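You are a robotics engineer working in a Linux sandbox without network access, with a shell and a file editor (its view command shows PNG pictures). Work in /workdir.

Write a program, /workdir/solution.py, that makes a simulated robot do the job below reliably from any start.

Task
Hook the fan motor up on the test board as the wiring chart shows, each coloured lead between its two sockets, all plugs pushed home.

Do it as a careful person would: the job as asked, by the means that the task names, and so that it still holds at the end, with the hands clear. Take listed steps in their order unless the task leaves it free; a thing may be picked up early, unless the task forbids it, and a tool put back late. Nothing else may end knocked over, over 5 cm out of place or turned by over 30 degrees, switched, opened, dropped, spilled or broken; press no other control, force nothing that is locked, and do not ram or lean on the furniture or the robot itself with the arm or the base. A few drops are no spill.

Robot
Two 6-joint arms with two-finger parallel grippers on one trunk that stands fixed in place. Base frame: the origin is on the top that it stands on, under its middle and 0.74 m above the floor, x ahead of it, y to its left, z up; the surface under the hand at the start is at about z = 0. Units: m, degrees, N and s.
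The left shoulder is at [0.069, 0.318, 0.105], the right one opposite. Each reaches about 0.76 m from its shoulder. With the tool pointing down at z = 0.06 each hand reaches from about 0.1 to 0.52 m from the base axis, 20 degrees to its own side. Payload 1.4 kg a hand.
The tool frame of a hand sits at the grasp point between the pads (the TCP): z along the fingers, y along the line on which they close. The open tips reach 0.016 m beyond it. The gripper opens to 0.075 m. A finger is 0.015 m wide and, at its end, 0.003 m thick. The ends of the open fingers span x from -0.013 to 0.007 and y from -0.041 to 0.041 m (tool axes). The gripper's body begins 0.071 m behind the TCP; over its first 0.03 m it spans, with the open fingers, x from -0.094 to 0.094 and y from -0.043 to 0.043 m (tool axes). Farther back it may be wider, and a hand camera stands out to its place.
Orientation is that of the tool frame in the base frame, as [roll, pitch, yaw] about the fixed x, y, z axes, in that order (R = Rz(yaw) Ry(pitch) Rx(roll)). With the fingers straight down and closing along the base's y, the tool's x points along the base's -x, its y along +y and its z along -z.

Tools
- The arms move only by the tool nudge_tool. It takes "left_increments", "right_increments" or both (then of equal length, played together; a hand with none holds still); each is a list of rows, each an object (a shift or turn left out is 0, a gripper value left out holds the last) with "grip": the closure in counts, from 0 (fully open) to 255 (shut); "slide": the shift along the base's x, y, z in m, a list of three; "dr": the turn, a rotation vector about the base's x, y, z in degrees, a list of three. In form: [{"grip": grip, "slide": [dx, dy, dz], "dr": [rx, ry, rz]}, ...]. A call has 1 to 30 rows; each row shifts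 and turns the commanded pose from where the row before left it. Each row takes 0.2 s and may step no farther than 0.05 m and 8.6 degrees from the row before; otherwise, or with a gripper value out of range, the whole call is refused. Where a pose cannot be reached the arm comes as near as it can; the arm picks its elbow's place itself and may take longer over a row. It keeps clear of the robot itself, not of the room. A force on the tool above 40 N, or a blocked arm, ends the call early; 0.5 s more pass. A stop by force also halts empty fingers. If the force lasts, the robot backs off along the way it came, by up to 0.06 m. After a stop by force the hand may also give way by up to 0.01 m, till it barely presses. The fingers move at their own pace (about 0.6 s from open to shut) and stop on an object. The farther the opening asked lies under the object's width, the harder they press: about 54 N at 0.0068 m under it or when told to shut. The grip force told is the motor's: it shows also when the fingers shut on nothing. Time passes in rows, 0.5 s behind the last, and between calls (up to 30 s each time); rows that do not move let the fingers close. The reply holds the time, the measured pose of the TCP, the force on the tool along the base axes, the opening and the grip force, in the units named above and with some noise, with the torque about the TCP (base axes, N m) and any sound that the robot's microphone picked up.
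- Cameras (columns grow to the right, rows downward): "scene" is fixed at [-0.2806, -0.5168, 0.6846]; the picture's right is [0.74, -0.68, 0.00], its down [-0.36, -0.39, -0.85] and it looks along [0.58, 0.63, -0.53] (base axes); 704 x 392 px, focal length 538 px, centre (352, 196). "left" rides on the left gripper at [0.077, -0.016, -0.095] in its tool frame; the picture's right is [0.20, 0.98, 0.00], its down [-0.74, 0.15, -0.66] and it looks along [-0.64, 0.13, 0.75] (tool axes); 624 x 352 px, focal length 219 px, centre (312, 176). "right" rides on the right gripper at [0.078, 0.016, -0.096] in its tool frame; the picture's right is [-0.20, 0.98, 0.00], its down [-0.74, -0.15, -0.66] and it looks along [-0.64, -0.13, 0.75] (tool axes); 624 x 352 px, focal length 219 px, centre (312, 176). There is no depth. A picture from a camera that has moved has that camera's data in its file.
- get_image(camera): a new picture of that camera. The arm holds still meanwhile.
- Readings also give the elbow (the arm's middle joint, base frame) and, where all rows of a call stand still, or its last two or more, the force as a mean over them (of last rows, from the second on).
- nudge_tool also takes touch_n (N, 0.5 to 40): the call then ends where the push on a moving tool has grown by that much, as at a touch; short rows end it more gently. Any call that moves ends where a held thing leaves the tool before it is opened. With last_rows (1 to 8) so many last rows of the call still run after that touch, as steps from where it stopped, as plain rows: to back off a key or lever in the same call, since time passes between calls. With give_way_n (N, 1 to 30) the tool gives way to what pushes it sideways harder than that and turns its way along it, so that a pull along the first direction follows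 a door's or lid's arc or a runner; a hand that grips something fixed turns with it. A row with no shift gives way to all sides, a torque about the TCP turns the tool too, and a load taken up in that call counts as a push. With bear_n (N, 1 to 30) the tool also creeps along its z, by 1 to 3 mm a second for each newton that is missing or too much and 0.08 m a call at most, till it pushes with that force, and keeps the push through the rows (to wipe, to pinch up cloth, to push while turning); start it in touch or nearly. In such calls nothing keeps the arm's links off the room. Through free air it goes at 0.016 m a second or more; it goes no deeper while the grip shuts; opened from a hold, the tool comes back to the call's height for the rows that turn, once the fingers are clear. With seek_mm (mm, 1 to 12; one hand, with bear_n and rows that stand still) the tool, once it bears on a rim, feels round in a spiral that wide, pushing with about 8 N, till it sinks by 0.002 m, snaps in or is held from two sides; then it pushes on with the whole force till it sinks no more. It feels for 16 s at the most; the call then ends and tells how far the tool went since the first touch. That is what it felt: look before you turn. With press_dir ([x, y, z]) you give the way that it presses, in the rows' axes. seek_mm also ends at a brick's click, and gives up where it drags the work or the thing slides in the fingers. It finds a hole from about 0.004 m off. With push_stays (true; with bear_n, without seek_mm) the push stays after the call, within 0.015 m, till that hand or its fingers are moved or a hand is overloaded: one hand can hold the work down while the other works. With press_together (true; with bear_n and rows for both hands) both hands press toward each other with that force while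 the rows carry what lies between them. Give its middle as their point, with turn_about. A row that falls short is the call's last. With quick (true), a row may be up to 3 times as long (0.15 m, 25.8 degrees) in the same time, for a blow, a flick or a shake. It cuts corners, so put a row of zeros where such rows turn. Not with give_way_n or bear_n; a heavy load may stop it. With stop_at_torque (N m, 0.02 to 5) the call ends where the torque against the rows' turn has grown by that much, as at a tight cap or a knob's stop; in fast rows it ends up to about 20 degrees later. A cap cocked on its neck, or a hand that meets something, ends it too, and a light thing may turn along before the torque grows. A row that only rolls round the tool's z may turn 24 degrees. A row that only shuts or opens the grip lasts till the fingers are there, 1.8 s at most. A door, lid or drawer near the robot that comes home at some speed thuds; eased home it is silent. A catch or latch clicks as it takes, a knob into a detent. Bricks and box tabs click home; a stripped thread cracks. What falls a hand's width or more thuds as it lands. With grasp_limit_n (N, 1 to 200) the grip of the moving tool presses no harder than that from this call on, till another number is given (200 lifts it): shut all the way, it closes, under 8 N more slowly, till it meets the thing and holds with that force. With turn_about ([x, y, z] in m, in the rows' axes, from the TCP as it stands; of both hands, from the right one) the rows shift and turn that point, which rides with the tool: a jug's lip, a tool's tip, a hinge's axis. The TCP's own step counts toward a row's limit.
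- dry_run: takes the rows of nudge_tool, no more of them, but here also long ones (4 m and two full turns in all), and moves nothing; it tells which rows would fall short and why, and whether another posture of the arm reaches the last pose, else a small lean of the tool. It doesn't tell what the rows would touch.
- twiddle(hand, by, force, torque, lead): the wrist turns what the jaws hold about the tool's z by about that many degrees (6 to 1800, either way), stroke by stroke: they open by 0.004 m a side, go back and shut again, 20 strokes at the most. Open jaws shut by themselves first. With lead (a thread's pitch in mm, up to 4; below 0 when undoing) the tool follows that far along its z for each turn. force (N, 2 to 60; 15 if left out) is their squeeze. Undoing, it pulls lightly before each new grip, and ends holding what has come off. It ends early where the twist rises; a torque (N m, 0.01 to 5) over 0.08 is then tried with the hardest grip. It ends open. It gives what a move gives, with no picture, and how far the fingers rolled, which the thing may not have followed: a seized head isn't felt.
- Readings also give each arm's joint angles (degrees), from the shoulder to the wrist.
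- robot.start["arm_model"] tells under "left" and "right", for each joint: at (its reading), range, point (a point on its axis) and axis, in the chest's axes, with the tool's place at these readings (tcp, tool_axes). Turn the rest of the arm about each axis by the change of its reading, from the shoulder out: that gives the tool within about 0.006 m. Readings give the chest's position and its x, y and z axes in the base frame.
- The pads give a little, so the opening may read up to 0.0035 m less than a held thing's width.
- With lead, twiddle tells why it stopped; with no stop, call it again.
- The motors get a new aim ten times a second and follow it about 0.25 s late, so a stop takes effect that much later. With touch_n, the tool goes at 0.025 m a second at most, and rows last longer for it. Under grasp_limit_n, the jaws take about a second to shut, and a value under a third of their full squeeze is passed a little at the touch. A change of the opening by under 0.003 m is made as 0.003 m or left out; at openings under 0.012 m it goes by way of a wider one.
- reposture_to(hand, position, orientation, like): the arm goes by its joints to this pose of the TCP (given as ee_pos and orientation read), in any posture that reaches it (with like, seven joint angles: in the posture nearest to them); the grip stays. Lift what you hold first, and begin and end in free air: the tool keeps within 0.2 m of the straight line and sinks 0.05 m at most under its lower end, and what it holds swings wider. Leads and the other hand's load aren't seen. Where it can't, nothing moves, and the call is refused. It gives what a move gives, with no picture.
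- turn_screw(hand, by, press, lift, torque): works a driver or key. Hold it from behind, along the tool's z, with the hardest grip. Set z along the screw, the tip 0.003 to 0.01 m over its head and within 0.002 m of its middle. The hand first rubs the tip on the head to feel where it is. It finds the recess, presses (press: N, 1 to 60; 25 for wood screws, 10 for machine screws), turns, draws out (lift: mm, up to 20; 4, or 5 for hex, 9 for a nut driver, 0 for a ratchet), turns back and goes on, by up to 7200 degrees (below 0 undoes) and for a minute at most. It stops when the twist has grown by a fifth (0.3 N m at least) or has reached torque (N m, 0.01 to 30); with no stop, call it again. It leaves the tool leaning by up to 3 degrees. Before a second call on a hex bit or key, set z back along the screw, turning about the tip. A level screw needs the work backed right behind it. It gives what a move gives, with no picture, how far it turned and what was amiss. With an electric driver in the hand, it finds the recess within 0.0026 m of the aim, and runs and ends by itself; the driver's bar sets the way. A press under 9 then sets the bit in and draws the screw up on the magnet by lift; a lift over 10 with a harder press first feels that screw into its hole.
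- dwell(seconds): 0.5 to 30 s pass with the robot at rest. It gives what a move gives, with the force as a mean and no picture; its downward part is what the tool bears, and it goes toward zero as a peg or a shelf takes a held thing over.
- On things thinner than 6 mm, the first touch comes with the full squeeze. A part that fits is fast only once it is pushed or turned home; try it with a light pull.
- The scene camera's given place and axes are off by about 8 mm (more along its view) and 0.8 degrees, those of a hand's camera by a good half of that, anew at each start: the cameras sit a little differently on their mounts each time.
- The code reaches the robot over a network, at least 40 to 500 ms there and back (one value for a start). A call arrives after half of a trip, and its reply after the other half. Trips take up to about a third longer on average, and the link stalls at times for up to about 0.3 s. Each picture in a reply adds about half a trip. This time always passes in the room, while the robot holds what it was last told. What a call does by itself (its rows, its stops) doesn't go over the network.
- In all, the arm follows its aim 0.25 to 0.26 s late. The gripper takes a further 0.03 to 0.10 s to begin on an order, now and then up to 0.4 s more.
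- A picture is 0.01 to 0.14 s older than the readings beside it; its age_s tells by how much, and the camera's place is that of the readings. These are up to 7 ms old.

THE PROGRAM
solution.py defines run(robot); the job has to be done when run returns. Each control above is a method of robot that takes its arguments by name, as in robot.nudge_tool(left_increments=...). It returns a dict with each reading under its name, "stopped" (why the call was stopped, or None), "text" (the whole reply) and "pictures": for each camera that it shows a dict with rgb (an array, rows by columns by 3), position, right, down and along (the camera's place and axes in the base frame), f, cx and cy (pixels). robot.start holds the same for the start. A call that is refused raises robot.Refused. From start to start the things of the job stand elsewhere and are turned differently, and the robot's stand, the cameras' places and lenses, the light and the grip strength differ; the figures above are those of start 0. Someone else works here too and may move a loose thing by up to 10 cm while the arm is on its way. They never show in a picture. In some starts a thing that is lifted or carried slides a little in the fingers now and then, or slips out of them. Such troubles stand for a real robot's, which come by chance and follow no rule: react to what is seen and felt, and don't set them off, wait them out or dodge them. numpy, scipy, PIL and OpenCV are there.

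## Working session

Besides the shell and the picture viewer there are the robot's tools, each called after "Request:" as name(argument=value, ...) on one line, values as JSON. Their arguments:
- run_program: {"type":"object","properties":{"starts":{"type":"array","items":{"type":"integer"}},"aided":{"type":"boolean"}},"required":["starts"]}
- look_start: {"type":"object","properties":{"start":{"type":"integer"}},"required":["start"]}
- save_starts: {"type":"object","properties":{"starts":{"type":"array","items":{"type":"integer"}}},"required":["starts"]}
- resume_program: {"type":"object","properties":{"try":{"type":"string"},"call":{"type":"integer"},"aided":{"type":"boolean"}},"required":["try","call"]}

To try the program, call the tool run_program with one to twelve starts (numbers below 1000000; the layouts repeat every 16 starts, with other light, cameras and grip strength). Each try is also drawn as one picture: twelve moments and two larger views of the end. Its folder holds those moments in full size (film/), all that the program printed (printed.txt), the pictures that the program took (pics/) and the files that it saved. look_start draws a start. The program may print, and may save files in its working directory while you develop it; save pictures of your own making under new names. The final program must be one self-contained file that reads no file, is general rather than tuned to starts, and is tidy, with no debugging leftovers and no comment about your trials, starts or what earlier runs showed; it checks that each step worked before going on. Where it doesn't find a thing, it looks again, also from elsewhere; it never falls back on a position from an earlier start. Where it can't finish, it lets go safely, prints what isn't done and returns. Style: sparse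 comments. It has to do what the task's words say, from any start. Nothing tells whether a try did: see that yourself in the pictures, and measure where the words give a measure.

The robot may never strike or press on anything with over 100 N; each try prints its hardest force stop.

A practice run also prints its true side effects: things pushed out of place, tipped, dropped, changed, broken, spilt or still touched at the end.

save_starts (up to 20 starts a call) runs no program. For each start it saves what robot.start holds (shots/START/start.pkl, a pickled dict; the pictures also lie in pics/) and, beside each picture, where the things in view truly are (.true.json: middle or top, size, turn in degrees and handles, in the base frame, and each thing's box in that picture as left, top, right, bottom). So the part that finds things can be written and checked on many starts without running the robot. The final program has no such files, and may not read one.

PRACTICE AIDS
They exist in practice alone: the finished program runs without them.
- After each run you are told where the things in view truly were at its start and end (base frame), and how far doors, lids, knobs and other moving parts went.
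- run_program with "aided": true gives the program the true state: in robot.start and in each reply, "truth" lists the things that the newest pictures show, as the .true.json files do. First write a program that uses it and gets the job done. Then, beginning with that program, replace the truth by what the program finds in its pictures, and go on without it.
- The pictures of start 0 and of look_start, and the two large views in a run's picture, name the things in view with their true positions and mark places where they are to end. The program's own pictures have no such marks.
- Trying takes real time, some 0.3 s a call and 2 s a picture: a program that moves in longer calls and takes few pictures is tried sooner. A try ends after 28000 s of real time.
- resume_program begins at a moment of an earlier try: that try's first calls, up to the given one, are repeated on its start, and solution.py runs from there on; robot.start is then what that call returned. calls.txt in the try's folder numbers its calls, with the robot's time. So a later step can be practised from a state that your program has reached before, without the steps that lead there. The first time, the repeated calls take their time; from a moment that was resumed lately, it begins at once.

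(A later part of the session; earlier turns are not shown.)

```bash
cd /workdir && cat src/see.py src/plugs.py src/find.py
```

```text
DECK = 0.046
SOCKETS = {name: np.array([0.0, y, DECK]) for name, y in
           zip("N L IN 1 2 3 A B".split(), (0.154, 0.118, 0.054, 0.018, -0.018, -0.054, -0.118, -0.154))}
SOCKETS.update({name: np.array([0.118, 0.084 - 0.036 * i, DECK])
                for i, name in enumerate("COM LOW MID HI RUN AUX".split())})
WIRING = {"blue": ("N", "COM"), "brown": ("L", "IN"), "white": ("1", "LOW"), "yellow": ("2", "MID"),
          "red": ("3", "HI"), "black": ("A", "RUN"), "purple": ("B", "AUX")}  # as on the chart
COLOURS = {name: colour for colour, ends in WIRING.items() for name in ends}
MATES = {a: b for ends in WIRING.values() for a, b in (ends, ends[::-1])}
SOCKET_XYZ = np.array(list(SOCKETS.values()))
SOCKET_TINT = np.array([-0.15] * 2 + [0.0] * 4 + [-0.9] * 2 + [0.33] * 6)


def blur(image, sigma):
    return cv2.GaussianBlur(image, (0, 0), sigma)


class View:
    """A picture with the best known pose of its camera."""

    def __init__(self, picture, position=None, axes=None):
        self.rgb = picture["rgb"]
        self.f, self.centre = picture["f"], np.array([picture["cx"], picture["cy"]])
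        given = Rotation.from_matrix(np.c_[picture["right"], picture["down"], picture["along"]]).as_matrix()
        self.position = np.array(picture["position"], float) if position is None else position
        self.axes = given if axes is None else axes
        self.log = np.log(self.rgb.astype(np.float32) + 8)

    def project(self, points, position=None, axes=None):
        d = (points - (self.position if position is None else position)) @ (self.axes if axes is None else axes)
        return self.centre + self.f * d[..., :2] / np.maximum(d[..., 2:], 1e-3)

    def ray(self, uv):
        uv = np.asarray(uv, float)
        return np.concatenate([(uv - self.centre) / self.f, np.ones_like(uv[..., :1])], -1) @ self.axes.T

    def on_plane(self, uv, z):
        d = self.ray(uv)
        return self.position + d * (z - self.position[2]) / d[..., 2:]

    def shows(self, points, margin=2):
        uv = self.project(points)
        return ((uv > margin) & (uv < np.array(self.rgb.shape[1::-1]) - margin)).all(-1)

    def sample(self, image, points):
        uv = np.clip(self.project(points) * len(image) / len(self.rgb) - 0.5, -1e3, 1e4).astype(np.float32)
        return cv2.remap(image, uv[..., 0], uv[..., 1], cv2.INTER_LINEAR, borderMode=cv2.BORDER_REPLICATE)


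def plane_grid(x0, x1, y0, y1, z, step):
    return np.stack(np.broadcast_arrays(np.arange(x0, x1, step)[:, None], np.arange(y0, y1, step)[None], z), -1)


def ring(inner, outer, angle=0.0, spread=4.0):
    y, x = np.mgrid[-13:14, -13:14]
    r = np.hypot(x, y)
    k = np.clip(r - inner + 0.5, 0, 1) * np.clip(outer - r + 0.5, 0, 1) * (abs(wrap(np.arctan2(y, x) - angle)) < spread)
    return (k / k.sum()).astype(np.float32)


DISC_SECTORS = [ring(9.8, 11.8, a, 0.5) - ring(4.5, 6.8, a, 0.6) for a in np.arange(8) * math.pi / 4]


def disc_maps(view, grid):
    """On a millimetre grid: how much each spot looks like a socket's dark disc, and the tint round it."""
    flat = view.sample(view.log, grid)
    grey = flat.mean(2)
    sectors = np.sort([cv2.filter2D(grey, -1, k) for k in DISC_SECTORS], 0)
    seen = cv2.erode(view.shows(grid).astype(np.uint8), np.ones((21, 21), np.uint8))
    tint = cv2.filter2D(flat[..., 2] - flat[..., 0], -1, ring(9.8, 11.8))
    return np.minimum(1.5 * sectors[0], sectors[2]) * seen, tint


def find_board(view):
    """The number of sockets that agree, and x, y and yaw of the middle of the near row."""
    grid = plane_grid(0.1, 0.65, -0.6, 0.6, DECK, 0.001)
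    score, tint = disc_maps(view, grid)
    layers = {t: cv2.dilate(np.clip(score / 0.3, 0, 1) * (abs(tint - t) < 0.35), np.ones((7, 7), np.uint8))
              for t in set(SOCKET_TINT)}
    best = (0.0, None)
    for yaw in np.radians([0, -2, 2, -4, 4, -7, 7, -10, 10]):
        cells = np.round(SOCKET_XYZ @ rot([0, 0, yaw]).T * 1000).astype(int)
        votes = sum(np.roll(layers[t], (-i, -j), (0, 1)) for (i, j, _), t in zip(cells, SOCKET_TINT))
        votes = blur(votes, 1.5)
        top = np.unravel_index(votes.argmax(), votes.shape)
        if votes[top] > best[0] + 0.5:
            best = (float(votes[top]), np.r_[grid[top][:2], yaw])
    return best


def find_discs(view, sockets, reach):
    """Rows of pixel position and tint, for the dark discs within reach of these sockets."""
    (x0, y0, _), (x1, y1, _) = sockets.min(0) - reach - 0.015, sockets.max(0) + reach + 0.015
    grid = plane_grid(x0, x1, y0, y1, sockets[0, 2], 0.001)
    score, tint = disc_maps(view, grid)
    turn = np.arange(24) * math.pi / 12
    spokes, radii = np.c_[np.cos(turn), np.sin(turn), 0 * turn], np.arange(0.0052, 0.0115, 0.0003)
    basis = np.c_[np.ones(24), spokes[:, :2], np.cos(2 * turn), np.sin(2 * turn)]
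    grey, found = np.exp(view.log.mean(2)), []
    for i, j in np.argwhere((score == cv2.dilate(score, np.ones((15, 15), np.uint8))) & (score > 0.2)):
        spot = grid[i, j].copy()
        for _ in range(2):
            edge = np.maximum(np.diff(view.sample(grey, spot + spokes[:, None] * radii[:, None])), 0) ** 3 + 1e-9
            rim = edge @ (radii[1:] - 0.00015) / edge.sum(1)
            fit = np.linalg.lstsq(basis, rim, rcond=None)[0]
            spot[:2] += fit[1:3]
        if np.std(rim - basis @ fit) < 0.0004:
            found.append([*view.project(spot), tint[i, j]])
    return np.array(found).reshape(-1, 3)


def match_sockets(view, sockets, shift, turn):
    """Which sockets the picture shows, and where; the camera may be off by this shift and turn."""
    reach = min(0.06, 3 * shift + 0.6 * turn)
    discs = find_discs(view, sockets, reach)
    if not len(discs):
        return np.zeros(0, int), np.zeros((0, 2))
    sigma = np.array([shift] * 3 + [turn] * 3)
    barred = 1e3 * ((abs(discs[:, 2:] - SOCKET_TINT) > 0.35) | ((sockets - view.position) @ view.axes[:, 2] < 0.02))
    apart = np.linalg.norm(view.on_plane(discs[:, :2], sockets[0, 2])[:, None] - sockets, axis=2)

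    def predict(x):
        return view.project(sockets, view.position + x[:3], rot(x[3:]) @ view.axes)

    best = (0.0, [])
    for seed in np.argwhere((apart < reach) & (barred == 0)):
        pairs, x = [tuple(seed)], np.zeros(6)
        if pairs[0] in best[1]:
            continue
        for _ in range(5):
            uv = predict(x)
            J = np.stack([(predict(x + 1e-5 * e) - uv) / 1e-5 for e in np.eye(6)], -1)
            d, s = np.array(pairs).T
            A, r = J[s].reshape(-1, 6) / 0.6, (discs[d, :2] - uv[s]).ravel() / 0.6
            cov = np.linalg.inv(A.T @ A + np.diag(sigma ** -2.0))
            x = x + cov @ (A.T @ r - x / sigma ** 2)
            miss = discs[:, None, :2] - predict(x)
            weight = np.linalg.inv(J @ cov @ J.transpose(0, 2, 1) + np.eye(2))
            m = np.einsum("dsi,sij,dsj->ds", miss, weight, miss) + barred
            pairs = [(i, j) for i, j in enumerate(m.argmin(1)) if m[i, j] < 10 and m[:, j].argmin() == i] or pairs
        score = sum(8 - m[i, j] / 2 for i, j in pairs) - ((x / sigma) ** 2).sum() / 2
        if score > best[0]:
            best = (score, pairs)
    d, s = np.array(best[1], int).reshape(-1, 2).T
    return s, discs[d, :2]


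# Mean and spread of lightness, log red/green and log green/blue, measured against the table top.
PLASTICS = {"blue": [[-0.43, -0.58, -0.86], [0.35, 0.12, 0.14]], "brown": [[-0.71, 0.27, 0.1], [0.3, 0.045, 0.08]],
            "white": [[0.3, -0.14, -0.24], [0.3, 0.035, 0.06]], "yellow": [[-0.22, 0.03, 1.1], [0.35, 0.06, 0.25]],
            "red": [[-0.67, 0.98, -0.15], [0.35, 0.2, 0.09]], "black": [[-1.15, -0.12, -0.23], [0.3, 0.04, 0.08]],
            "purple": [[-0.38, 0.29, -0.98], [0.35, 0.08, 0.17]]}
SURFACES = np.array([[[0, 0, 0], [0.35, 0.035, 0.07]], [[-0.66, 0.07, 0.01], [0.45, 0.04, 0.09]],
                     [[0.29, -0.11, -0.16], [0.3, 0.03, 0.05]], [[0.14, -0.15, -0.26], [0.3, 0.03, 0.05]],
                     [[0.11, -0.04, 0.28], [0.35, 0.03, 0.08]], [[0.04, -0.28, -0.34], [0.35, 0.04, 0.06]]])
TONE = np.array([[1 / 3, 1, 0], [1 / 3, -1, 1], [1 / 3, 0, -1]], np.float32)
CONTRAST = {"black": 0.87, "brown": 0.97}  # shadows blur the outline of dark plugs
RADIUS, PIN, HOLD = 0.0065, 0.017, 0.033
RANGE = 0.35
# Points of a plug's outline: distance from the tip, from the axis, outward normal along and across, and weight.
OUTLINE = np.array([[s, side * t, ns, side * nt, w] for side in (-1, 1) for s, t, ns, nt, w in
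                    [(s, 0.0063, 0, 1, 1) for s in (0.02, 0.025, 0.03, 0.035, 0.04)]
                    + [(PIN, 0.0037, -1, 0, 1), (PIN, 0.005, -0.9, 0.3, 1), (0.0445, 0.005, 0.4, 0.9, 1),
                       (0.049, 0.0035, 0.15, 1, 1), (0.054, 0.0029, 0.1, 1, 0.8), (0.06, 0.0018, 0, 1, 0.6),
                       (0.066, 0.0018, 0, 1, 0.4)]])


class Plug:
    """A plug's place: the tip of its pin, and the way that it points."""

    def __init__(self, tip, axis, score=0.0):
        self.tip, self.axis, self.score = tip, axis, score

    def at(self, distance):
        return self.tip - distance * self.axis

    def near(self, other, gap=0.012):
        return norm(self.at(HOLD) - other.at(HOLD)) < gap


def climb(score, start, spread, rng, rounds=8):
    """Cross-entropy search for the best score near `start`."""
    mean, cov = np.array(start, float), np.diag(np.square(spread))
    for _ in range(rounds):
        x = rng.multivariate_normal(mean, cov, 160, method="cholesky")
        elite = x[np.argsort(-score(x))[:20]]
        mean, cov = elite.mean(0), 0.25 * cov + 0.9 * np.cov(elite.T)
    return mean, float(score(mean[None])[0])


class Scene:
    """A hand camera's picture, sorted by colour with the help of what is known to stand in it."""

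    def __init__(self, cell, arm, view):
        self.cell, self.view, self.shares = cell, view, {}
        h, w = view.rgb.shape[:2]
        rays = view.ray(np.stack(np.meshgrid(np.arange(2, w, 4), np.arange(2, h, 4)), -1))
        boxes = np.r_[[[-0.03 - cell.board[0], -0.6, -1, 0.43, 0.6, 0]], cell.boxes].reshape(-1, 2, 3)
        t = (boxes - cell.local(view.position)) / (rays @ rot([0, 0, cell.board[2]]) + 1e-9)[..., None, None, :]
        near = t.min(-2).max(-1)
        near = np.where((near > 0) & (near < t.max(-2).min(-1)), near, 9.0)
        self.depth, surface = near.min(-1), np.where(near.min(-1) < 9, near.argmin(-1), len(boxes))
        self.hidden = cv2.resize((surface >= len(SURFACES)).astype(np.uint8), (w, h), interpolation=cv2.INTER_NEAREST)
        self.hide_robot(arm)
        tone, known = view.log @ TONE, self.hidden[2::4, 2::4] == 0
        light = tone[2::4, 2::4][known] - SURFACES[surface[known], 0]
        self.light = np.median(light if len(light) > 50 else tone.reshape(-1, 3), 0).astype(np.float32)
        self.tone = tone - self.light

    def hide_robot(self, arm):
        view, w = self.view, self.view.opening / 2
        finger = np.array([[x, w + y, z] for y0, y1, z, xs in ((-0.0005, 0.0035, 0.016, (0.007, -0.007)),
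                                                               (-0.0005, 0.032, -0.066, (0.008, -0.094)))
                           for x in xs for y in (y0, y1)] + [[0.008, w + 0.029, -0.048]])
        palm = np.array([[x, y, z] for x in (-0.094, 0.008) for y in (-0.05, 0.05) for z in (-0.066, -0.09)])
        p, R = view.tool
        for part in (finger, finger * [1, -1, 1], palm):
            cv2.fillConvexPoly(self.hidden, cv2.convexHull(view.project(p + part @ R.T).astype(np.int32)), 1)
        centres, radii = self.cell.spheres(arm.twin, arm.twin.q, arm.twin.opening)
        feet = [a.chain.base + [0, y, 0] for a in self.cell.arms for y in (-0.065, 0, 0.065)] + [np.zeros(3)]
        self.hide(np.r_[centres, feet], np.r_[radii + 0.015, [0.05] * 7])

    def hide(self, centres, radii):
        ball = unit(np.random.default_rng(0).normal(size=(40, 3)))
        for centre, radius in zip(centres, radii):
            if (centre - self.view.position) @ self.view.axes[:, 2] > radius + 0.01:
                outline = cv2.convexHull(self.view.project(centre + radius * ball).astype(np.int32))
                cv2.fillConvexPoly(self.hidden, outline, 1)

    @cached_property
    def odds(self):
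        kinds, tone = {**PLASTICS, **{k: SURFACES[k] for k in (0, 1, 4, 5)}}, blur(self.tone, 0.6)
        odds = {k: (1 + np.square((tone - mean) / spread).sum(-1) / 5) ** -4 / spread.prod()
                for k, (mean, spread) in zip(kinds, np.array(list(kinds.values()), np.float32))}
        total = sum(odds.values())
        return {k: odds[k] / total for k in PLASTICS}

    @cached_property
    def edges(self):
        """The structure tensor at twice the picture's size, scaled so that all clear edges count alike."""
        rgb = cv2.resize(np.exp(self.view.log / 2), None, fx=2, fy=2, interpolation=cv2.INTER_CUBIC)
        dv, du = np.gradient(blur(rgb, 1.0), axis=(0, 1))
        tensor = np.dstack([(du * du).sum(2), (du * dv).sum(2), (dv * dv).sum(2)])
        return tensor / (cv2.dilate(tensor[..., 0] + tensor[..., 2], np.ones((9, 9))) + 0.02)[..., None]

    def share(self, colour):
        """For each pixel, how much of it shows this plastic."""
        if colour not in self.shares:
            rgb = self.view.rgb.astype(np.float32)
            sure = cv2.morphologyEx((self.odds[colour] > 0.5).astype(np.float32), cv2.MORPH_OPEN, np.ones((3, 3)))
            own, ground = (blur(rgb * mask[..., None], 4) / (blur(mask, 4)[..., None] + 1e-4)
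                           for mask in (sure, 1 - cv2.dilate(sure, np.ones((5, 5)))))
            mix = ((rgb - ground) * (own - ground)).sum(-1) / (np.square(own - ground).sum(-1) + 200)
            stray = np.square(rgb - ground - mix[..., None] * (own - ground)).sum(-1) / (np.square(rgb).sum(-1) + 3000)
            mix = np.clip(2 * mix - 0.5, 0, 1) * np.minimum(100 * blur(sure, 4), 1) * np.exp(-stray / 0.006)
            self.shares[colour] = blur(np.maximum(mix, self.odds[colour]), 0.7)
        return self.shares[colour]

    def masked(self, colour):
        image = np.where(self.hidden, np.float32(np.nan), self.share(colour))
        image[[0, -1]] = image[:, [0, -1]] = np.nan
        return image

    def match(self, image, tip, axis, rough):
        """How well colours and edges show plugs at these places, from 0 to about 1."""
        ray = tip - 0.03 * axis - self.view.position
        side = unit(np.cross(axis, ray))
        back = np.cross(side, unit(ray))
        s, t, ns, nt, weight = OUTLINE.T
        bulge = abs((unit(ray) * axis).sum(-1, keepdims=True)) * np.sqrt(RADIUS ** 2 - t ** 2) * (ns < 0)
        edge = tip[:, None] - s[:, None] * axis[:, None] + t[:, None] * side[:, None] - bulge[..., None] * back[:, None]
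        width = (1.8 if rough else 1) * np.maximum(1.3 * norm(ray) / self.view.f, 0.0014)[:, None, None]
        step = width * (ns[:, None] * back[:, None] + nt[:, None] * side[:, None])
        inner, outer = self.view.sample(image, edge - step), self.view.sample(image, edge + step)
        fill = np.average(np.nan_to_num(inner - outer), 1, weight)
        if rough:
            return fill
        u, v = np.moveaxis(unit(self.view.project(edge + step) - self.view.project(edge)), -1, 0)
        sharp = (self.view.sample(self.edges, edge) * vector(u * u, 2 * u * v, v * v)).sum(-1) * np.isfinite(inner + outer)
        return 0.45 * fill + 0.7 * np.average(sharp, 1, weight) * np.clip(fill / 0.25, 0, 1)

    def covers(self, points):
        """Whether the picture would show a plug there."""
        ray = points - self.view.position
        free = 1 - cv2.dilate(self.hidden, np.ones((15, 15), np.uint8))
        return (self.view.shows(points, 12) & (norm(ray) < RANGE - 0.03) & (-unit(ray)[:, 2] > 0.4)
                & (self.view.sample(free, points[None])[0] > 0))

    def spots(self, colour):
        """Places where this plastic shows as a patch as wide as a plug."""
        solid = ((self.share(colour) > 0.4) & (self.hidden == 0)).astype(np.uint8)
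        depth = cv2.resize(self.depth, solid.shape[::-1], interpolation=cv2.INTER_NEAREST)
        pixels = blur(cv2.distanceTransform(solid, cv2.DIST_L2, 5), 1.0)
        width, found = pixels * depth / self.view.f, []
        peaks = (pixels == cv2.dilate(pixels, np.ones((9, 9)))) & (pixels > 2) & (width > 0.0035) & (width < 0.016)
        for v, u in sorted(np.argwhere(peaks), key=lambda at: abs(width[tuple(at)] - RADIUS)):
            ray = self.view.ray([u + 0.5, v + 0.5])
            spot = self.view.position + ray * (depth[v, u] - RADIUS / max(-ray[2], 0.3))
            if -unit(ray)[2] > 0.35 and norm(spot - self.view.position) < RANGE and all(norm(spot - other) > 0.012 for other in found):
                found.append(spot)
        return found[:10]


def fit_plug(scene, colour, spot):
    """The plug that best explains the picture near this place; one that rests on something is preferred."""
    cell, image = scene.cell, scene.masked(colour)

    def shape(x):
        axis = np.cos(x[:, 4:]) * level(x[:, 3]) + np.sin(x[:, 4:]) * UP
        return x[:, :3] + 0.03 * axis, axis

    def score(x, rough=False):
        tip, axis = shape(x)
        gap = (cell.room(tip[:, None] - [[0], [PIN], [0.043]] * axis[:, None]) - [0.002, RADIUS, RADIUS]).min(1)
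        return scene.match(image, tip, axis, rough) - 0.03 * (np.log1p((gap / 0.0015) ** 2) + np.log1p((x[:, 4] / 0.07) ** 2))

    yaw, along, across = (a.ravel() for a in np.meshgrid(np.arange(24) * math.pi / 12, np.arange(-3, 4), [-1, 0, 1]))
    seeds = np.c_[spot + 0.004 * along[:, None] * level(yaw) + 0.003 * across[:, None] * level(yaw + 1.57), yaw, 0 * yaw]
    rough = score(seeds, rough=True)
    seeds = seeds[[rough.argmax(), np.argmax(rough - (np.cos(yaw - yaw[rough.argmax()]) > -0.5))]]
    x, best = max((climb(score, seed, [0.003, 0.003, 0.002, 0.15, 0.08], cell.rng) for seed in seeds), key=lambda r: r[1])
    return Plug(*(part[0] for part in shape(x[None])), best / CONTRAST.get(colour, 1))


def find_plugs(scene, colour):
    found = []
    for plug in sorted((fit_plug(scene, colour, spot) for spot in scene.spots(colour)), key=lambda plug: -plug.score):
        if plug.score > 0.35 and not any(plug.near(other, 0.01) for other in found):
            found.append(plug)
    return found


class Elevation:
    """A picture of a socket, redrawn on the upright plane through it that faces the camera; lengths in mm."""

    ACROSS, UPWARD, LIFTS = np.arange(-10, 11), np.arange(-14, 15), np.arange(-6, 53)  # shifts, in quarter mm

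    def __init__(self, scene, name):
        self.scene, self.colour, self.place = scene, COLOURS[name], scene.cell.socket(name)
        self.ray = scene.view.position - self.place
        z, y = np.mgrid[-96:210, -56:57, :1][:2] / 4000
        self.grid = self.place + y * unit(np.cross(UP, self.ray)) + z * UP

    def slope(self, height):
        return (self.ray[2] - height / 1000) / norm(self.ray[:2])

    def arc(self, radius, height, span):
        turn = np.linspace(0.06, span, 12)
        return np.c_[radius * np.sin(turn), height - radius * self.slope(height) * np.cos(turn)]

    def shoulder(self):
        z, rings = np.arange(25, 35, 0.7), np.arange(20, 39.5, 0.1)
        radii = np.interp(rings, [25.5, 31.2, 39.5], [6.3, 3.7, 2.6])
        return np.c_[np.sqrt((radii ** 2 - ((z[:, None] - rings) / max(self.slope(28), 0.1)) ** 2).max(1)), z]

    def across(self, image, half, shifts):
        """The outward gradients along a line and its mirror image, for all shifts; clear edges count alike."""
        slopes = np.stack(np.gradient(image, axis=(1, 0)), -1)
        slopes /= (cv2.dilate(norm(norm(slopes)), np.ones((9, 9))) + 0.4)[..., None, None]
        points, normals = (np.r_[a, a * [-1, 1]] for a in (half, unit(np.gradient(half, axis=0)[:, ::-1] * [1, -1])))
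        col, row = (np.round(4 * points).astype(int) + [56, 96]).T[..., None, None]
        return np.einsum("pzyck,pk->pzyc", slopes[(row + shifts[:, None]).clip(0, len(image) - 1), col + self.ACROSS], normals)

    def lift(self):
        """How far the plug stands above its seat, in m, and how clearly that shows, from 0 to 1."""
        view, shifts = self.scene.view, self.LIFTS[:, None] + self.UPWARD
        if not (view.shows(self.place, 10) and norm(self.ray) < 0.32 and 0.25 < self.slope(0) < 2.2):
            return 0.0, 0.0
        grey = np.exp((self.scene.light + PLASTICS["black"][0]) * [0, 1, 1] @ np.linalg.inv(TONE))
        rgb, barrel = blur(view.sample(np.exp(view.log), self.grid) / grey, 1.5), np.s_[100:190, 40:72]
        tint, heights = np.median(rgb[barrel], (0, 1)), np.unique(shifts)
        rim = (np.maximum(self.across(rgb, self.arc(8.4, 0, 1.4), self.UPWARD).sum(-1) / math.sqrt(3), 0) ** 3).mean(0)
        body = cv2.dilate((norm(self.across(rgb, self.shoulder(), heights)) ** 3).mean(0), np.ones((1, 3)))
        if self.colour != "black":
            plastic = np.maximum(rgb @ unit(tint - (self.colour != "white") * tint.mean()), 0)[..., None]
            body = 0.3 * body + 0.7 * (np.maximum(-self.across(plastic, self.arc(6.3, 0.7, 1.2), heights), 0) ** 3).mean((0, 3))
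        body = body[shifts - heights[0]]
        fit = rim + body - 0.002 * (self.UPWARD[:, None] ** 2 + self.ACROSS ** 2)
        best = np.unravel_index(fit.argmax(), fit.shape)
        signs = [rim[best[1:]] - 0.3, body[best] - 0.25, view.sample(self.scene.odds[self.colour], self.grid)[barrel].mean()]
        detail = norm(view.project(self.place + 0.001 * UP) - view.project(self.place))
        return self.LIFTS[best[0]] / 4000, np.clip(np.divide(signs, 0.3), 0, 1).prod() * min(detail, 1) ** 2


class Finder:
    """Keeps track of the loose plugs, and searches for them."""

    def __init__(self, cell):
        self.cell, self.known, self.duds = cell, {colour: [] for colour in PLASTICS}, []
        grid = cell.place(plane_grid(-0.33, 0.42, -0.58, 0.59, RADIUS, 0.025)).reshape(-1, 3)
        for height in (0.012, DECK):
            grid[cell.room(grid) < 0, 2] = height + RADIUS
        self.grid = grid[(cell.room(grid) > 0) & (grid[:, 0] > 0)]

    def trust(self, plug):
        """A plug's score, less what speaks against it: the print on the board, or a grip that found nothing."""
        on_board = self.cell.off_plate(plug.at(HOLD)) == 0
        return plug.score - 0.3 * on_board - 0.12 * sum(plug.near(dud) for dud in self.duds)

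    def trusted(self, colour, least=0.5):
        return sorted((plug for plug in self.known[colour] if self.trust(plug) > least), key=self.trust)[::-1]

    def look(self, arm):
        scene = Scene(self.cell, arm, arm.look())
        for colour, old in self.known.items():
            found = find_plugs(scene, colour)
            self.known[colour] = found + [plug for plug in old if not scene.covers(plug.at(np.c_[[PIN, 0.05]])).all()
                                          and not any(plug.near(new, 0.02) for new in found)]
        return scene

    def search(self, colour, hints, anchor):
        """Looks where a plug is most likely, then farther afield, until one shows."""
        cell, local = self.cell, self.cell.local(self.grid)
        outside = norm(np.maximum(abs(local[:, :2] - [0.1, 0]) - [0.155, 0.2], 0))
        weight = np.where(outside > 0, np.exp(-outside / 0.1), 0.2) * (0.02 if hints else 1)
        weight = weight + sum(np.exp(-norm(self.grid - hint) / 0.04) for hint in hints)
        if anchor is not None:
            weight = weight * (norm(self.grid - anchor) < TETHER + 0.12)
        self.known[colour] = []
        outlooks = [cell.outlooks(arm, [-0.25, -0.5, 0.07], [0.3, 0.5, 0.22], self.grid, 0.95, 0.035) for arm in cell.arms]
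        for k in range(12 if anchor is None else 4):
            options = []
            for arm, (q, seen, rays) in zip(cell.arms, outlooks):
                worth = (seen * np.clip((RANGE - norm(rays)) / 0.15, 0, 1)) @ weight / weight.sum()
                worth *= np.exp(-0.25 * abs(q - arm.q).max(1))
                options.append((worth.max(), arm, q[worth.argmax()]))
            _, arm, q = max(options, key=lambda option: option[0])
            cell.travel(arm, q, OPEN, then=[q])
            scene = self.look(arm)
            if self.trusted(colour, 0.55 - 0.025 * k):
                return self.trusted(colour, 0.55 - 0.025 * k)
            weight = weight * np.where(scene.covers(self.grid), 0.1, 0.9)
            weight = weight + sum(0.05 * weight.sum() * np.exp(-norm(self.grid - plug.at(HOLD)) / 0.015)
                                  for plug in self.trusted(colour, 0.35) if plug.score > 0.35)
        return []
```

```bash
cd /workdir && cat src/devtools.py exp/j3.py; cat tmp/k3.py tmp/kk.sh tmp/sub.py tmp/keep.py; cat tmp/load.py
```

```text
import pickle, os, time, sys, copy, traceback
np.set_printoptions(precision=4, suppress=True, linewidth=200)
cv2.setNumThreads(1)
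def TR(az,lean,tilt=0): return tool_axes(math.radians(az),math.radians(lean),math.radians(tilt))
class Rec:
    def __init__(s,robot,base=0): s.r=robot; s.start=robot.start; s.Refused=robot.Refused; s.log=[('start',None,robot.start)]; s.last=robot.start; s.base=base
    def __getattr__(s,name):
        if name.startswith('__'): raise AttributeError(name)
        def f(**kw):
            out=getattr(s.r,name)(**kw); o=dict(out); o['pictures']={k:{a:b for a,b in p.items() if a!='rgb'} for k,p in out.get('pictures',{}).items()}; s.log.append((name,kw,o))
            if 'left_ee_pos' in out: s.last=out
            return out
        return f
LINES=[]; VIEWS={}; CTX={}; EVENTS=[]
def callno(): return len(CTX['rec'].log)-1+CTX['rec'].base
def say(*a): LINES.append(' '.join(str(x) for x in a))
def mm(v): return np.round(np.asarray(v)*1000,1)
def who(n=2): return '/'.join(f.name for f in traceback.extract_stack()[-n-3:-n] if f.name not in('wrapped','run','wire'))
def event(kind,**kw): EVENTS.append(dict(kw,kind=kind,call=callno(),t=CTX['rec'].last['time_s'],colour=CTX.get('colour'),name=CTX.get('name')))
View.__getstate__=lambda s:{k:x for k,x in s.__dict__.items() if k not in('rgb','log')}
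_look=Arm.look
def look(self):
    v=_look(self)
    if 'rec' in CTX:
        cell=CTX['job'].cell; o=self.twin; v.call=callno()
        VIEWS[v.call]=dict(v.__getstate__(),side=self.side,who=who(),held=self.held and (self.held.tip.copy(),self.held.axis.copy()),colour=CTX.get('colour'),name=CTX.get('name'),boxes=cell.boxes,other=(o.q,o.opening))
        say(f'#{v.call} look {self.side[0]} {who()}')
    return v
Arm.look=look
_run=Arm.run
def arm_run(self,path,*a,**kw):
    try: _run(self,path,*a,**kw)
    finally:
        if 'rec' in CTX: rep(self,who()+f' n{len(path)}')
Arm.run=arm_run
def rep(arm,tag=''):
    p,R=arm.pose(); g,G=arm.pose(arm.want); out=arm.robot.last; cell=CTX['job'].cell
    extra=[l for l in out['text'].split('\n') if not any(l.startswith(k) for k in ('time_s','left_','right_','chest','left joints allow','right joints allow'))]
    ins=CTX.get('ins'); tip=f' tip{mm(ins.tip())}' if ins and arm.held is not None else ''
    say(f"#{callno()} {out['time_s']} {arm.side[0]} {tag} p{np.round(cell.local(p)*1000).astype(int)} e{mm(p-g)} r{np.round(np.degrees(rotvec(R@G.T)),1)} F{arm.force} op {arm.opening}{tip}",extra or '')
def spy(owner,name,before=None,after=None):
    f=owner[name] if isinstance(owner,dict) else getattr(owner,name)
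    def wrapped(*a,**kw):
        if 'rec' not in CTX: return f(*a,**kw)
        if before: before(*a,**kw)
        try: out=f(*a,**kw)
        except Setback as e:
            if not hasattr(e,'told'): e.told=1; say('SETBACK',name,e); event('setback',where=name,why=str(e))
            raise
        if after: after(out,*a,**kw)
        return out
    owner.__setitem__(name,wrapped) if isinstance(owner,dict) else setattr(owner,name,wrapped)
def pl(p): cell=CTX['job'].cell; return f"{np.round(cell.local(p.at(HOLD))*1000).astype(int)} yaw {np.degrees(bearing(p.axis)):.0f} pitch {np.degrees(np.arcsin(p.axis[2])):.0f} s{p.score:.2f}"
def _connect(job,colour): CTX.update(colour=colour,name=None,ins=None); checkpoint(job,f'c{callno()}'); say('=====',colour,job.vacant(colour),'cpu %.0f'%time.process_time()); event('connect'); finish(CTX['rec'],False)
spy(Job,'connect',_connect)
spy(Job,'fetch',None,lambda out,job,c:(CTX.update(name=out[1]),event('fetched',side=out[0].side,angle=angle_of(out[0].held))))
spy(Job,'put_down',lambda *a:(CTX.update(ins=None),event('put_down')))
spy(globals(),'hoist',lambda *a:event('hoist'))
def _laid(o,job,c,arm,name):
    if job.laid is None: return event('note',text='NOLAY')
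    t='lay%s%.0f/%.1f'%(np.round(job.cell.local(job.laid[1])[:2]*1000).astype(int),np.degrees(bearing(job.laid[2])),job.laid[0]); say('   ',t); event('note',text=t,spot=job.laid[1],axis=job.laid[2])
spy(Job,'lay_out',lambda job,c,arm,name:(CTX.update(name=name,ins=None),setattr(job,'laid',None)),_laid)
spy(Job,'recover')
spy(Cell,'untangle',lambda *a:event('note',text='UNTANGLE'))
spy(Job,'reseat',lambda job,c,name:(CTX.update(colour=c,name=name,ins=None),checkpoint(job,f'c{callno()}'),say('===== FREE',c),event('note',text='FREE')))
spy(Socket,'pull',lambda s:(CTX.update(ins=s),event('note',text='pull')))
spy(Socket,'clear',lambda s,w:event('note',text='SWEEP'))
spy(Socket,'grasp',lambda s:CTX.update(ins=s))
def _plan(w,job,plug,names,arms):
    if 'prospect' not in who(3): say('   plan',pl(plug),'->','none' if len(w)==1 else f'{w[1].side} cost {w[0]:.2f} phi {np.degrees(w[3]):.0f} open {w[4]} to {w[5]}'); CTX['plug']=plug
spy(Job,'plan',None,_plan)
spy(Finder,'look',None,lambda sc,f,arm:say('   known',CTX['colour'],[pl(p) for p in f.known[CTX['colour']][:4]]))
spy(globals(),'take',lambda cell,arm,*a:event('take',plug=pl(CTX['plug'])))
spy(globals(),'pivot',lambda cell,arm,wall:(CTX.update(ins=None),say('   wall',wall),event('pivot',wall=wall,var=VAR['pivot'],angle=angle_of(arm.held))))
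spy(globals(),'gauge',None,lambda o,cell,arm,wall,flat:(say('   GAUGE T',mm(o.tip),'phi %.1f'%np.degrees(angle_of(o))),event('gauge',tip=o.tip.copy(),angle=angle_of(o),wall=wall,side=arm.side)))
spy(Socket,'face',None,lambda o,s:(say('   FACE %.0f'%np.degrees(s.tried[-1]),'outlet',s.arm.outlet,'mate at %.0f'%np.degrees(bearing(s.mate-s.place))),event('note',text='h%.0f/%.0f'%(np.degrees(s.tried[-1]),np.degrees(bearing(s.mate-s.place))))))
spy(Socket,'approach',lambda s:CTX.update(ins=s),lambda o,s:say('   T',mm(s.arm.held.tip),'phi %.1f'%np.degrees(angle_of(s.arm.held)),'socket corr',mm(s.place-s.cell.place(SOCKETS[CTX['name']]))))
spy(Socket,'wiggle',None,lambda o,s,spot:event('wiggle',tip=s.tip()))
spy(Socket,'enter',None,lambda o,s:event('entered',T=(s.place+s.tip()[2]*UP-s.arm.pose()[0])@s.arm.pose()[1],guess=s.arm.held.tip.copy(),ok=o))
spy(Socket,'land',None,lambda o,s,spot:event('land',spot=spot,tip=s.tip()))
def _seated(o,s,limit):
    p,R=s.arm.pose(); T=(s.place-HOME*UP-p)@R; ax=-UP@R
    say('   SEATED T',mm(T),'phi %.1f side %.1f'%(np.degrees(np.arctan2(ax[0],ax[2])),np.degrees(ax[1]))); event('seated',T=T,axis=ax,side=s.arm.side,guess=s.arm.held.tip.copy(),snap=s.arm.snapped)
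spy(Socket,'seat',None,_seated)
def finish(rec,full=True):
    open('say.txt','w').write('\n'.join(LINES)+'\n')
    if full: pickle.dump(rec.log,open('log.pkl','wb')); pickle.dump(VIEWS,open('views.pkl','wb')); pickle.dump(EVENTS,open('events.pkl','wb'))
class _P(pickle.Pickler):
    def persistent_id(s,o):
        if isinstance(o,Rec) or type(o).__name__ in('Fake','Sim'): return 'robot'
        if isinstance(o,type) and globals().get(o.__name__) is o and o.__module__ not in ('builtins',) and not o.__module__.startswith(('scipy','numpy')): return o.__name__
def checkpoint(job,name):
    with open(name+'.pkl','wb') as f: _P(f).dump(job)
def restore(robot,f):
    class U(pickle.Unpickler):
        def persistent_load(s,k): return robot if k=='robot' else globals()[k]
    return U(open(f,'rb')).load()
def session(robot,body,resume=None):
    rec=Rec(robot,int(resume.split('/c')[-1][:-4]) if resume else 0); job=restore(rec,resume) if resume else Job(rec); CTX.update(rec=rec,job=job)
    import builtins; globals()['print']=lambda *a:say('PRINT',*a)
    try: body(job)
    except Exception: say(traceback.format_exc()); builtins.print('CRASH',traceback.format_exc()[-300:])
    finally:
        checkpoint(job,f'c{callno()}'); finish(rec); builtins.print('seated',len(job.cell.seated),'setbacks',sum(e['kind']=='setback' for e in EVENTS),'cpu %.0f'%time.process_time())
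_release=release
def release(arm):
    _release(arm)
    s=CTX.get('ins')
    if s and s.arm is arm and arm.held is not None and s.tip()[2]<-.008 and norm(s.tip()[:2])<.02:
        arm.look(); event('opened',socket=s.name,place=s.place,snap=arm.snapped)
_pull=Socket.pull
def pull(s):
    if 'insert' in who(1) and s.tip()[2]<-.011:
        release(s.arm); s.arm.run([],0,hold=4)
    _pull(s)
Socket.pull=pull
_conn=Job.connect
def conn(job,c): VAR['pivot']=int(job.cell.rng.integers(3)); return _conn(job,c)
Job.connect=conn
def run(robot):
    def body(job):
        cell=job.cell; job.prepare()
        for k in range(2):
            for colour in job.order():
                if cell.robot.last['time_s']<2600: job.wire(colour,10)
        event('review')
        with attempt(): job.review()
        event('reviewed'); checkpoint(job,f'c{callno()}')
        names=[n for c in ('blue','brown','white','yellow','red') for n in WIRING[c] if n in cell.seated]
        for name in cell.rng.permutation(names)[:3].tolist()+[cell.rng.choice(['A','B','RUN','AUX']).item()]:
            if name not in cell.seated or cell.robot.last['time_s']>2600: continue
            c=next(c for c in WIRING if name in WIRING[c]); CTX.update(colour=c,name=name); event('lift')
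            with attempt():
                s=job.take_seated(c,name); s.shove(-6,0); s.shove(-9.5,.05)
                if s.tip()[2]>-.008: s.shove(5,.04)
                cell.mark(name,True); let_go(cell,s.arm)
            with attempt():
                for arm in cell.arms:
                    if arm.held is not None: cell.mark(name,True); let_go(cell,arm)
        event('review')
        with attempt(): job.review()
        for arm in job.cell.arms: job.cell.park(arm)
    session(robot,body)
exec(open('/workdir/tmp/load.py').read()); exec(open('/workdir/sim.py').read())
import time, json, glob
W={}; NOISE=float(os.environ.get('NOISE',0))
def truth(s,cell):
    th=[]
    for f in glob.glob(f'/workdir/shots/{s}/pics/*.true.json'): th+=json.load(open(f))['things']
    out={c:[] for c in WIRING}
    for t in th:
        if t['name'].endswith('banana plug'):
            c=t['name'].split()[0]; p=np.array(t['centre']); a=level(np.radians(t['yaw']+90)); a*=np.sign(a[1]*(cell.board[1]-p[1]))
            if all(norm(q.at(.0275)-p)>.005 for q in out[c]): out[c].append(Plug(p+.0275*a,a,.9))
    for c,xy in dict(red=(-.08,.21),brown=(.035,.24),black=(.13,.27),white=(.22,.21),blue=(-.12,-.21),purple=(.02,-.25),yellow=(.17,-.28)).items():
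        if len(out[c])<2:
            m=cell.place([*xy,RADIUS]); ax=level(np.sign(cell.board[1]-m[1])*math.pi/2)
            out[c]=[Plug(m+[d,0,0],ax,.9) for d in(-.019,.019)]
    return out
def flook(f,arm):
    for c in f.known: f.known[c]=list(W['plugs'][c])
def fsearch(f,c,h,a): flook(f,None); return f.known[c]
Finder.look=flook; Finder.search=fsearch
_take=take
def take(cell,arm,q,angle,opening):
    _take(cell,arm,q,angle,opening); c=W['c']; pt=arm.where(GRIP)
    W['plugs'][c].remove(min(W['plugs'][c],key=lambda p:norm(p.at(HOLD)-pt))); W['o'].append(f"{arm.side[0]}{np.degrees(angle):.0f}")
def pivot(cell,arm,wall):
    path=pivot_path(cell,arm,arm.held,wall); carry(cell,arm,path[0]); arm.run(list(path[1:])); arm.held=in_hand(LEAN+(.15 if arm.outlet>0 else -.2)); W['o'].append('w%d'%np.argmin(norm(WALLS-wall)))
Socket.sight=lambda s:None
def land(s,spot): s.arm.run([s.joints(spot)])
Socket.land=land
def enter(s): s.arm.run([s.joints(-HOME*UP)]); W['o'].append('%s h%.0f p%.1f'%(s.name,np.degrees(s.tried[-1]),pinch_costs(s.cell,s.name,s.arm.outlet,s.mate)[np.argmin(abs(HEADINGS-s.tried[-1]))])); return True
Socket.enter=enter
def seat(s,l): s.arm.snapped=True
Socket.seat=seat
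_lay=Job.lay_out
def lay(job,c,arm,name):
    old=job.hints[c]; _lay(job,c,arm,name)
    if job.hints[c] is old: W['o'].append('NOLAY'); return
    spot=job.hints[c][0]; ax=level(bearing(job.laid[2])+NOISE*.5*job.cell.rng.normal()); W['plugs'][c]=[Plug(spot+NOISE*.025*job.cell.rng.normal(size=3)*[1,1,0]+HOLD*ax,ax,.9)]; job.finder.known[c]=[]; W['o'].append('lay%s%.0f/%.1f'%(np.round(job.cell.local(spot)[:2]*100).astype(int),np.degrees(bearing(job.laid[2])),job.laid[0]))
Job.lay_out=lay
_pd=Job.put_down
def pd(job,c,arm):
    held=arm.held; _lg=globals()['let_go']
    def lg(cell,arm):
        p,R=arm.pose(); a=unit((R@held.axis)*[1,1,0]); m=(p+R@held.at(HOLD))*[1,1,0]+RADIUS*UP; W['plugs'][c].append(Plug(m+HOLD*a,a,.9)); W['o'].append('PUT%s'%np.round(cell.local(m)[:2]*100).astype(int)); _lg(cell,arm)
    globals()['let_go']=lg
    try: _pd(job,c,arm)
    finally: globals()['let_go']=_lg
Job.put_down=pd
_aloft=airway
def airway(cell,arm,*a):
    r=_aloft(cell,arm,*a)
    if r[0]==np.inf and arm.tether is not None: W['o'].append('LOW')
    return r
P=print
def print(*a): W['o'].append('!'+' '.join(map(str,a)))
for s in map(int,sys.argv[1:]):
    t0=time.time(); sim=Sim(s); job=Job(sim); cell=job.cell; W['o']=[]; cell.locate_board(); job.finder,job.sense=Finder(cell),1 if cell.board[1]>-.03 else -1
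    W['plugs']=truth(s,cell); flook(job.finder,None)
    P('==',s,cell.board.round(2),[np.degrees(a.home[:4]).round().astype(int).tolist() for a in cell.arms])
    for c in job.order():
        W['c']=c; W['o']=[]; job.wire(c,6); P(' ',c[:3],' '.join(W['o']),'' if not job.vacant(c) else 'FAILED',flush=True)
    P('  t %.0f calls %d cpu %.0f'%(sim.t,sim.n,time.time()-t0),flush=True)
export OMP_NUM_THREADS=1; cd /workdir; (timeout 570 python3 tmp/k3.py $1 > tmp/o1.txt 2>&1 &  timeout 570 python3 tmp/k3.py $2 > tmp/o2.txt 2>&1; wait); cat tmp/o1.txt tmp/o2.txt | sed -E 's/ p0\.[01]//g; s/ +/ /g; s/\[ /[/g' | cut -c1-200
def sub(f,*pairs):
    s=open('/workdir/'+f).read()
    for a,b in zip(pairs[::2],pairs[1::2]):
        assert s.count(a)==1,(f,a,s.count(a)); s=s.replace(a,b)
    open('/workdir/'+f,'w').write(s)
import sys; exec(open('/workdir/tmp/load.py').read())
for d in sorted(glob.glob(f'/workdir/runs/{sys.argv[1]}_start*')):
    r=Run(sys.argv[1]+'_'+d.split('start')[-1]); F=picfiles(r.r)
    ks=[k for k,v in r.V.items() if 'calibrate' not in v['who']]
    os.makedirs('/workdir/keep',exist_ok=True)
    for i in range(0,len(ks),60):
        pickle.dump({k:open(F[k],'rb').read() for k in ks[i:i+60] if k in F},open(f'/workdir/keep/{r.r}_{i//60}.pkl','wb'))
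    print(r.r,len(ks),sum(k in F for k in ks),end='; ')
exec(open('/workdir/dev.py').read()); loadsrc('see','arm','cell','plugs','find','moves','job','devtools'); exec(open('/workdir/tmp/pics.py').read())
class Run:
    def __init__(s,r):
        s.r=r; s.d=rdir(r); s.log=pickle.load(open(s.d+'/log.pkl','rb')); s.V=pickle.load(open(s.d+'/views.pkl','rb')); s.E=pickle.load(open(s.d+'/events.pkl','rb'))
        s.cks=sorted(int(f.split('/c')[-1][:-4]) for f in glob.glob(s.d+'/c[0-9]*.pkl'))
    def job(s,call=1e9): return restore(Fake(s.log),f'{s.d}/c{max([c for c in s.cks if c<=call] or s.cks[:1])}.pkl')
    def view(s,k):
        v=View.__new__(View); v.__dict__.update(s.V[k]); v.rgb=s.pic(k); v.log=np.log(v.rgb.astype(np.float32)+8); return v
    def pic(s,k):
        if not hasattr(s,'P'):
            s.P={}
            for f in glob.glob(f'/workdir/keep/{s.r}_*.pkl'): s.P.update(pickle.load(open(f,'rb')))
        return (cv2.imdecode(np.frombuffer(s.P[k],np.uint8),1) if k in s.P else cv2.imread(picfiles(s.r)[k]))[...,::-1].copy()
    def scene(s,k):
        job=s.job(k); cell=job.cell; v=s.view(k); arm=cell.arms[v.side=='right']; o=arm.twin=cell.arms[v.side=="left"]; o.q,o.opening=v.other; cell.boxes=v.boxes
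        return Scene(cell,arm,v)
def draw(sc,plugs,im=None):
    im=sc.view.rgb.copy() if im is None else im
    for p in plugs:
        for d,col in ((0,(255,0,0)),(0.017,(0,255,0)),(0.055,(0,0,255))): cv2.circle(im,tuple((sc.view.project(p.at(d))-.5).round().astype(int).tolist()),1,col,-1)
    return im
def true_map(r):
    # maps true base-frame points into the program's frame, by the seated plugs
    cell=r.job().cell; col={n:c for c in WIRING for n in WIRING[c]}; o=[]
    for n,kw,x in r.log[::5]:
        for t in x.get('truth',[]):
            if t['name'].endswith('plug') and abs(t['centre'][2]-.057)<.0006 and min(t['tilt'],180-t['tilt'])<2:
                nm=min(WIRING[t['name'].split()[0]],key=lambda n:norm(cell.place(SOCKETS[n])-t['centre'])); o.append(np.array(t['centre'])-SOCKETS[nm])
    o=np.median(o,0)*[1,1,0]
    return lambda p:cell.place(np.array(p)-o)
```

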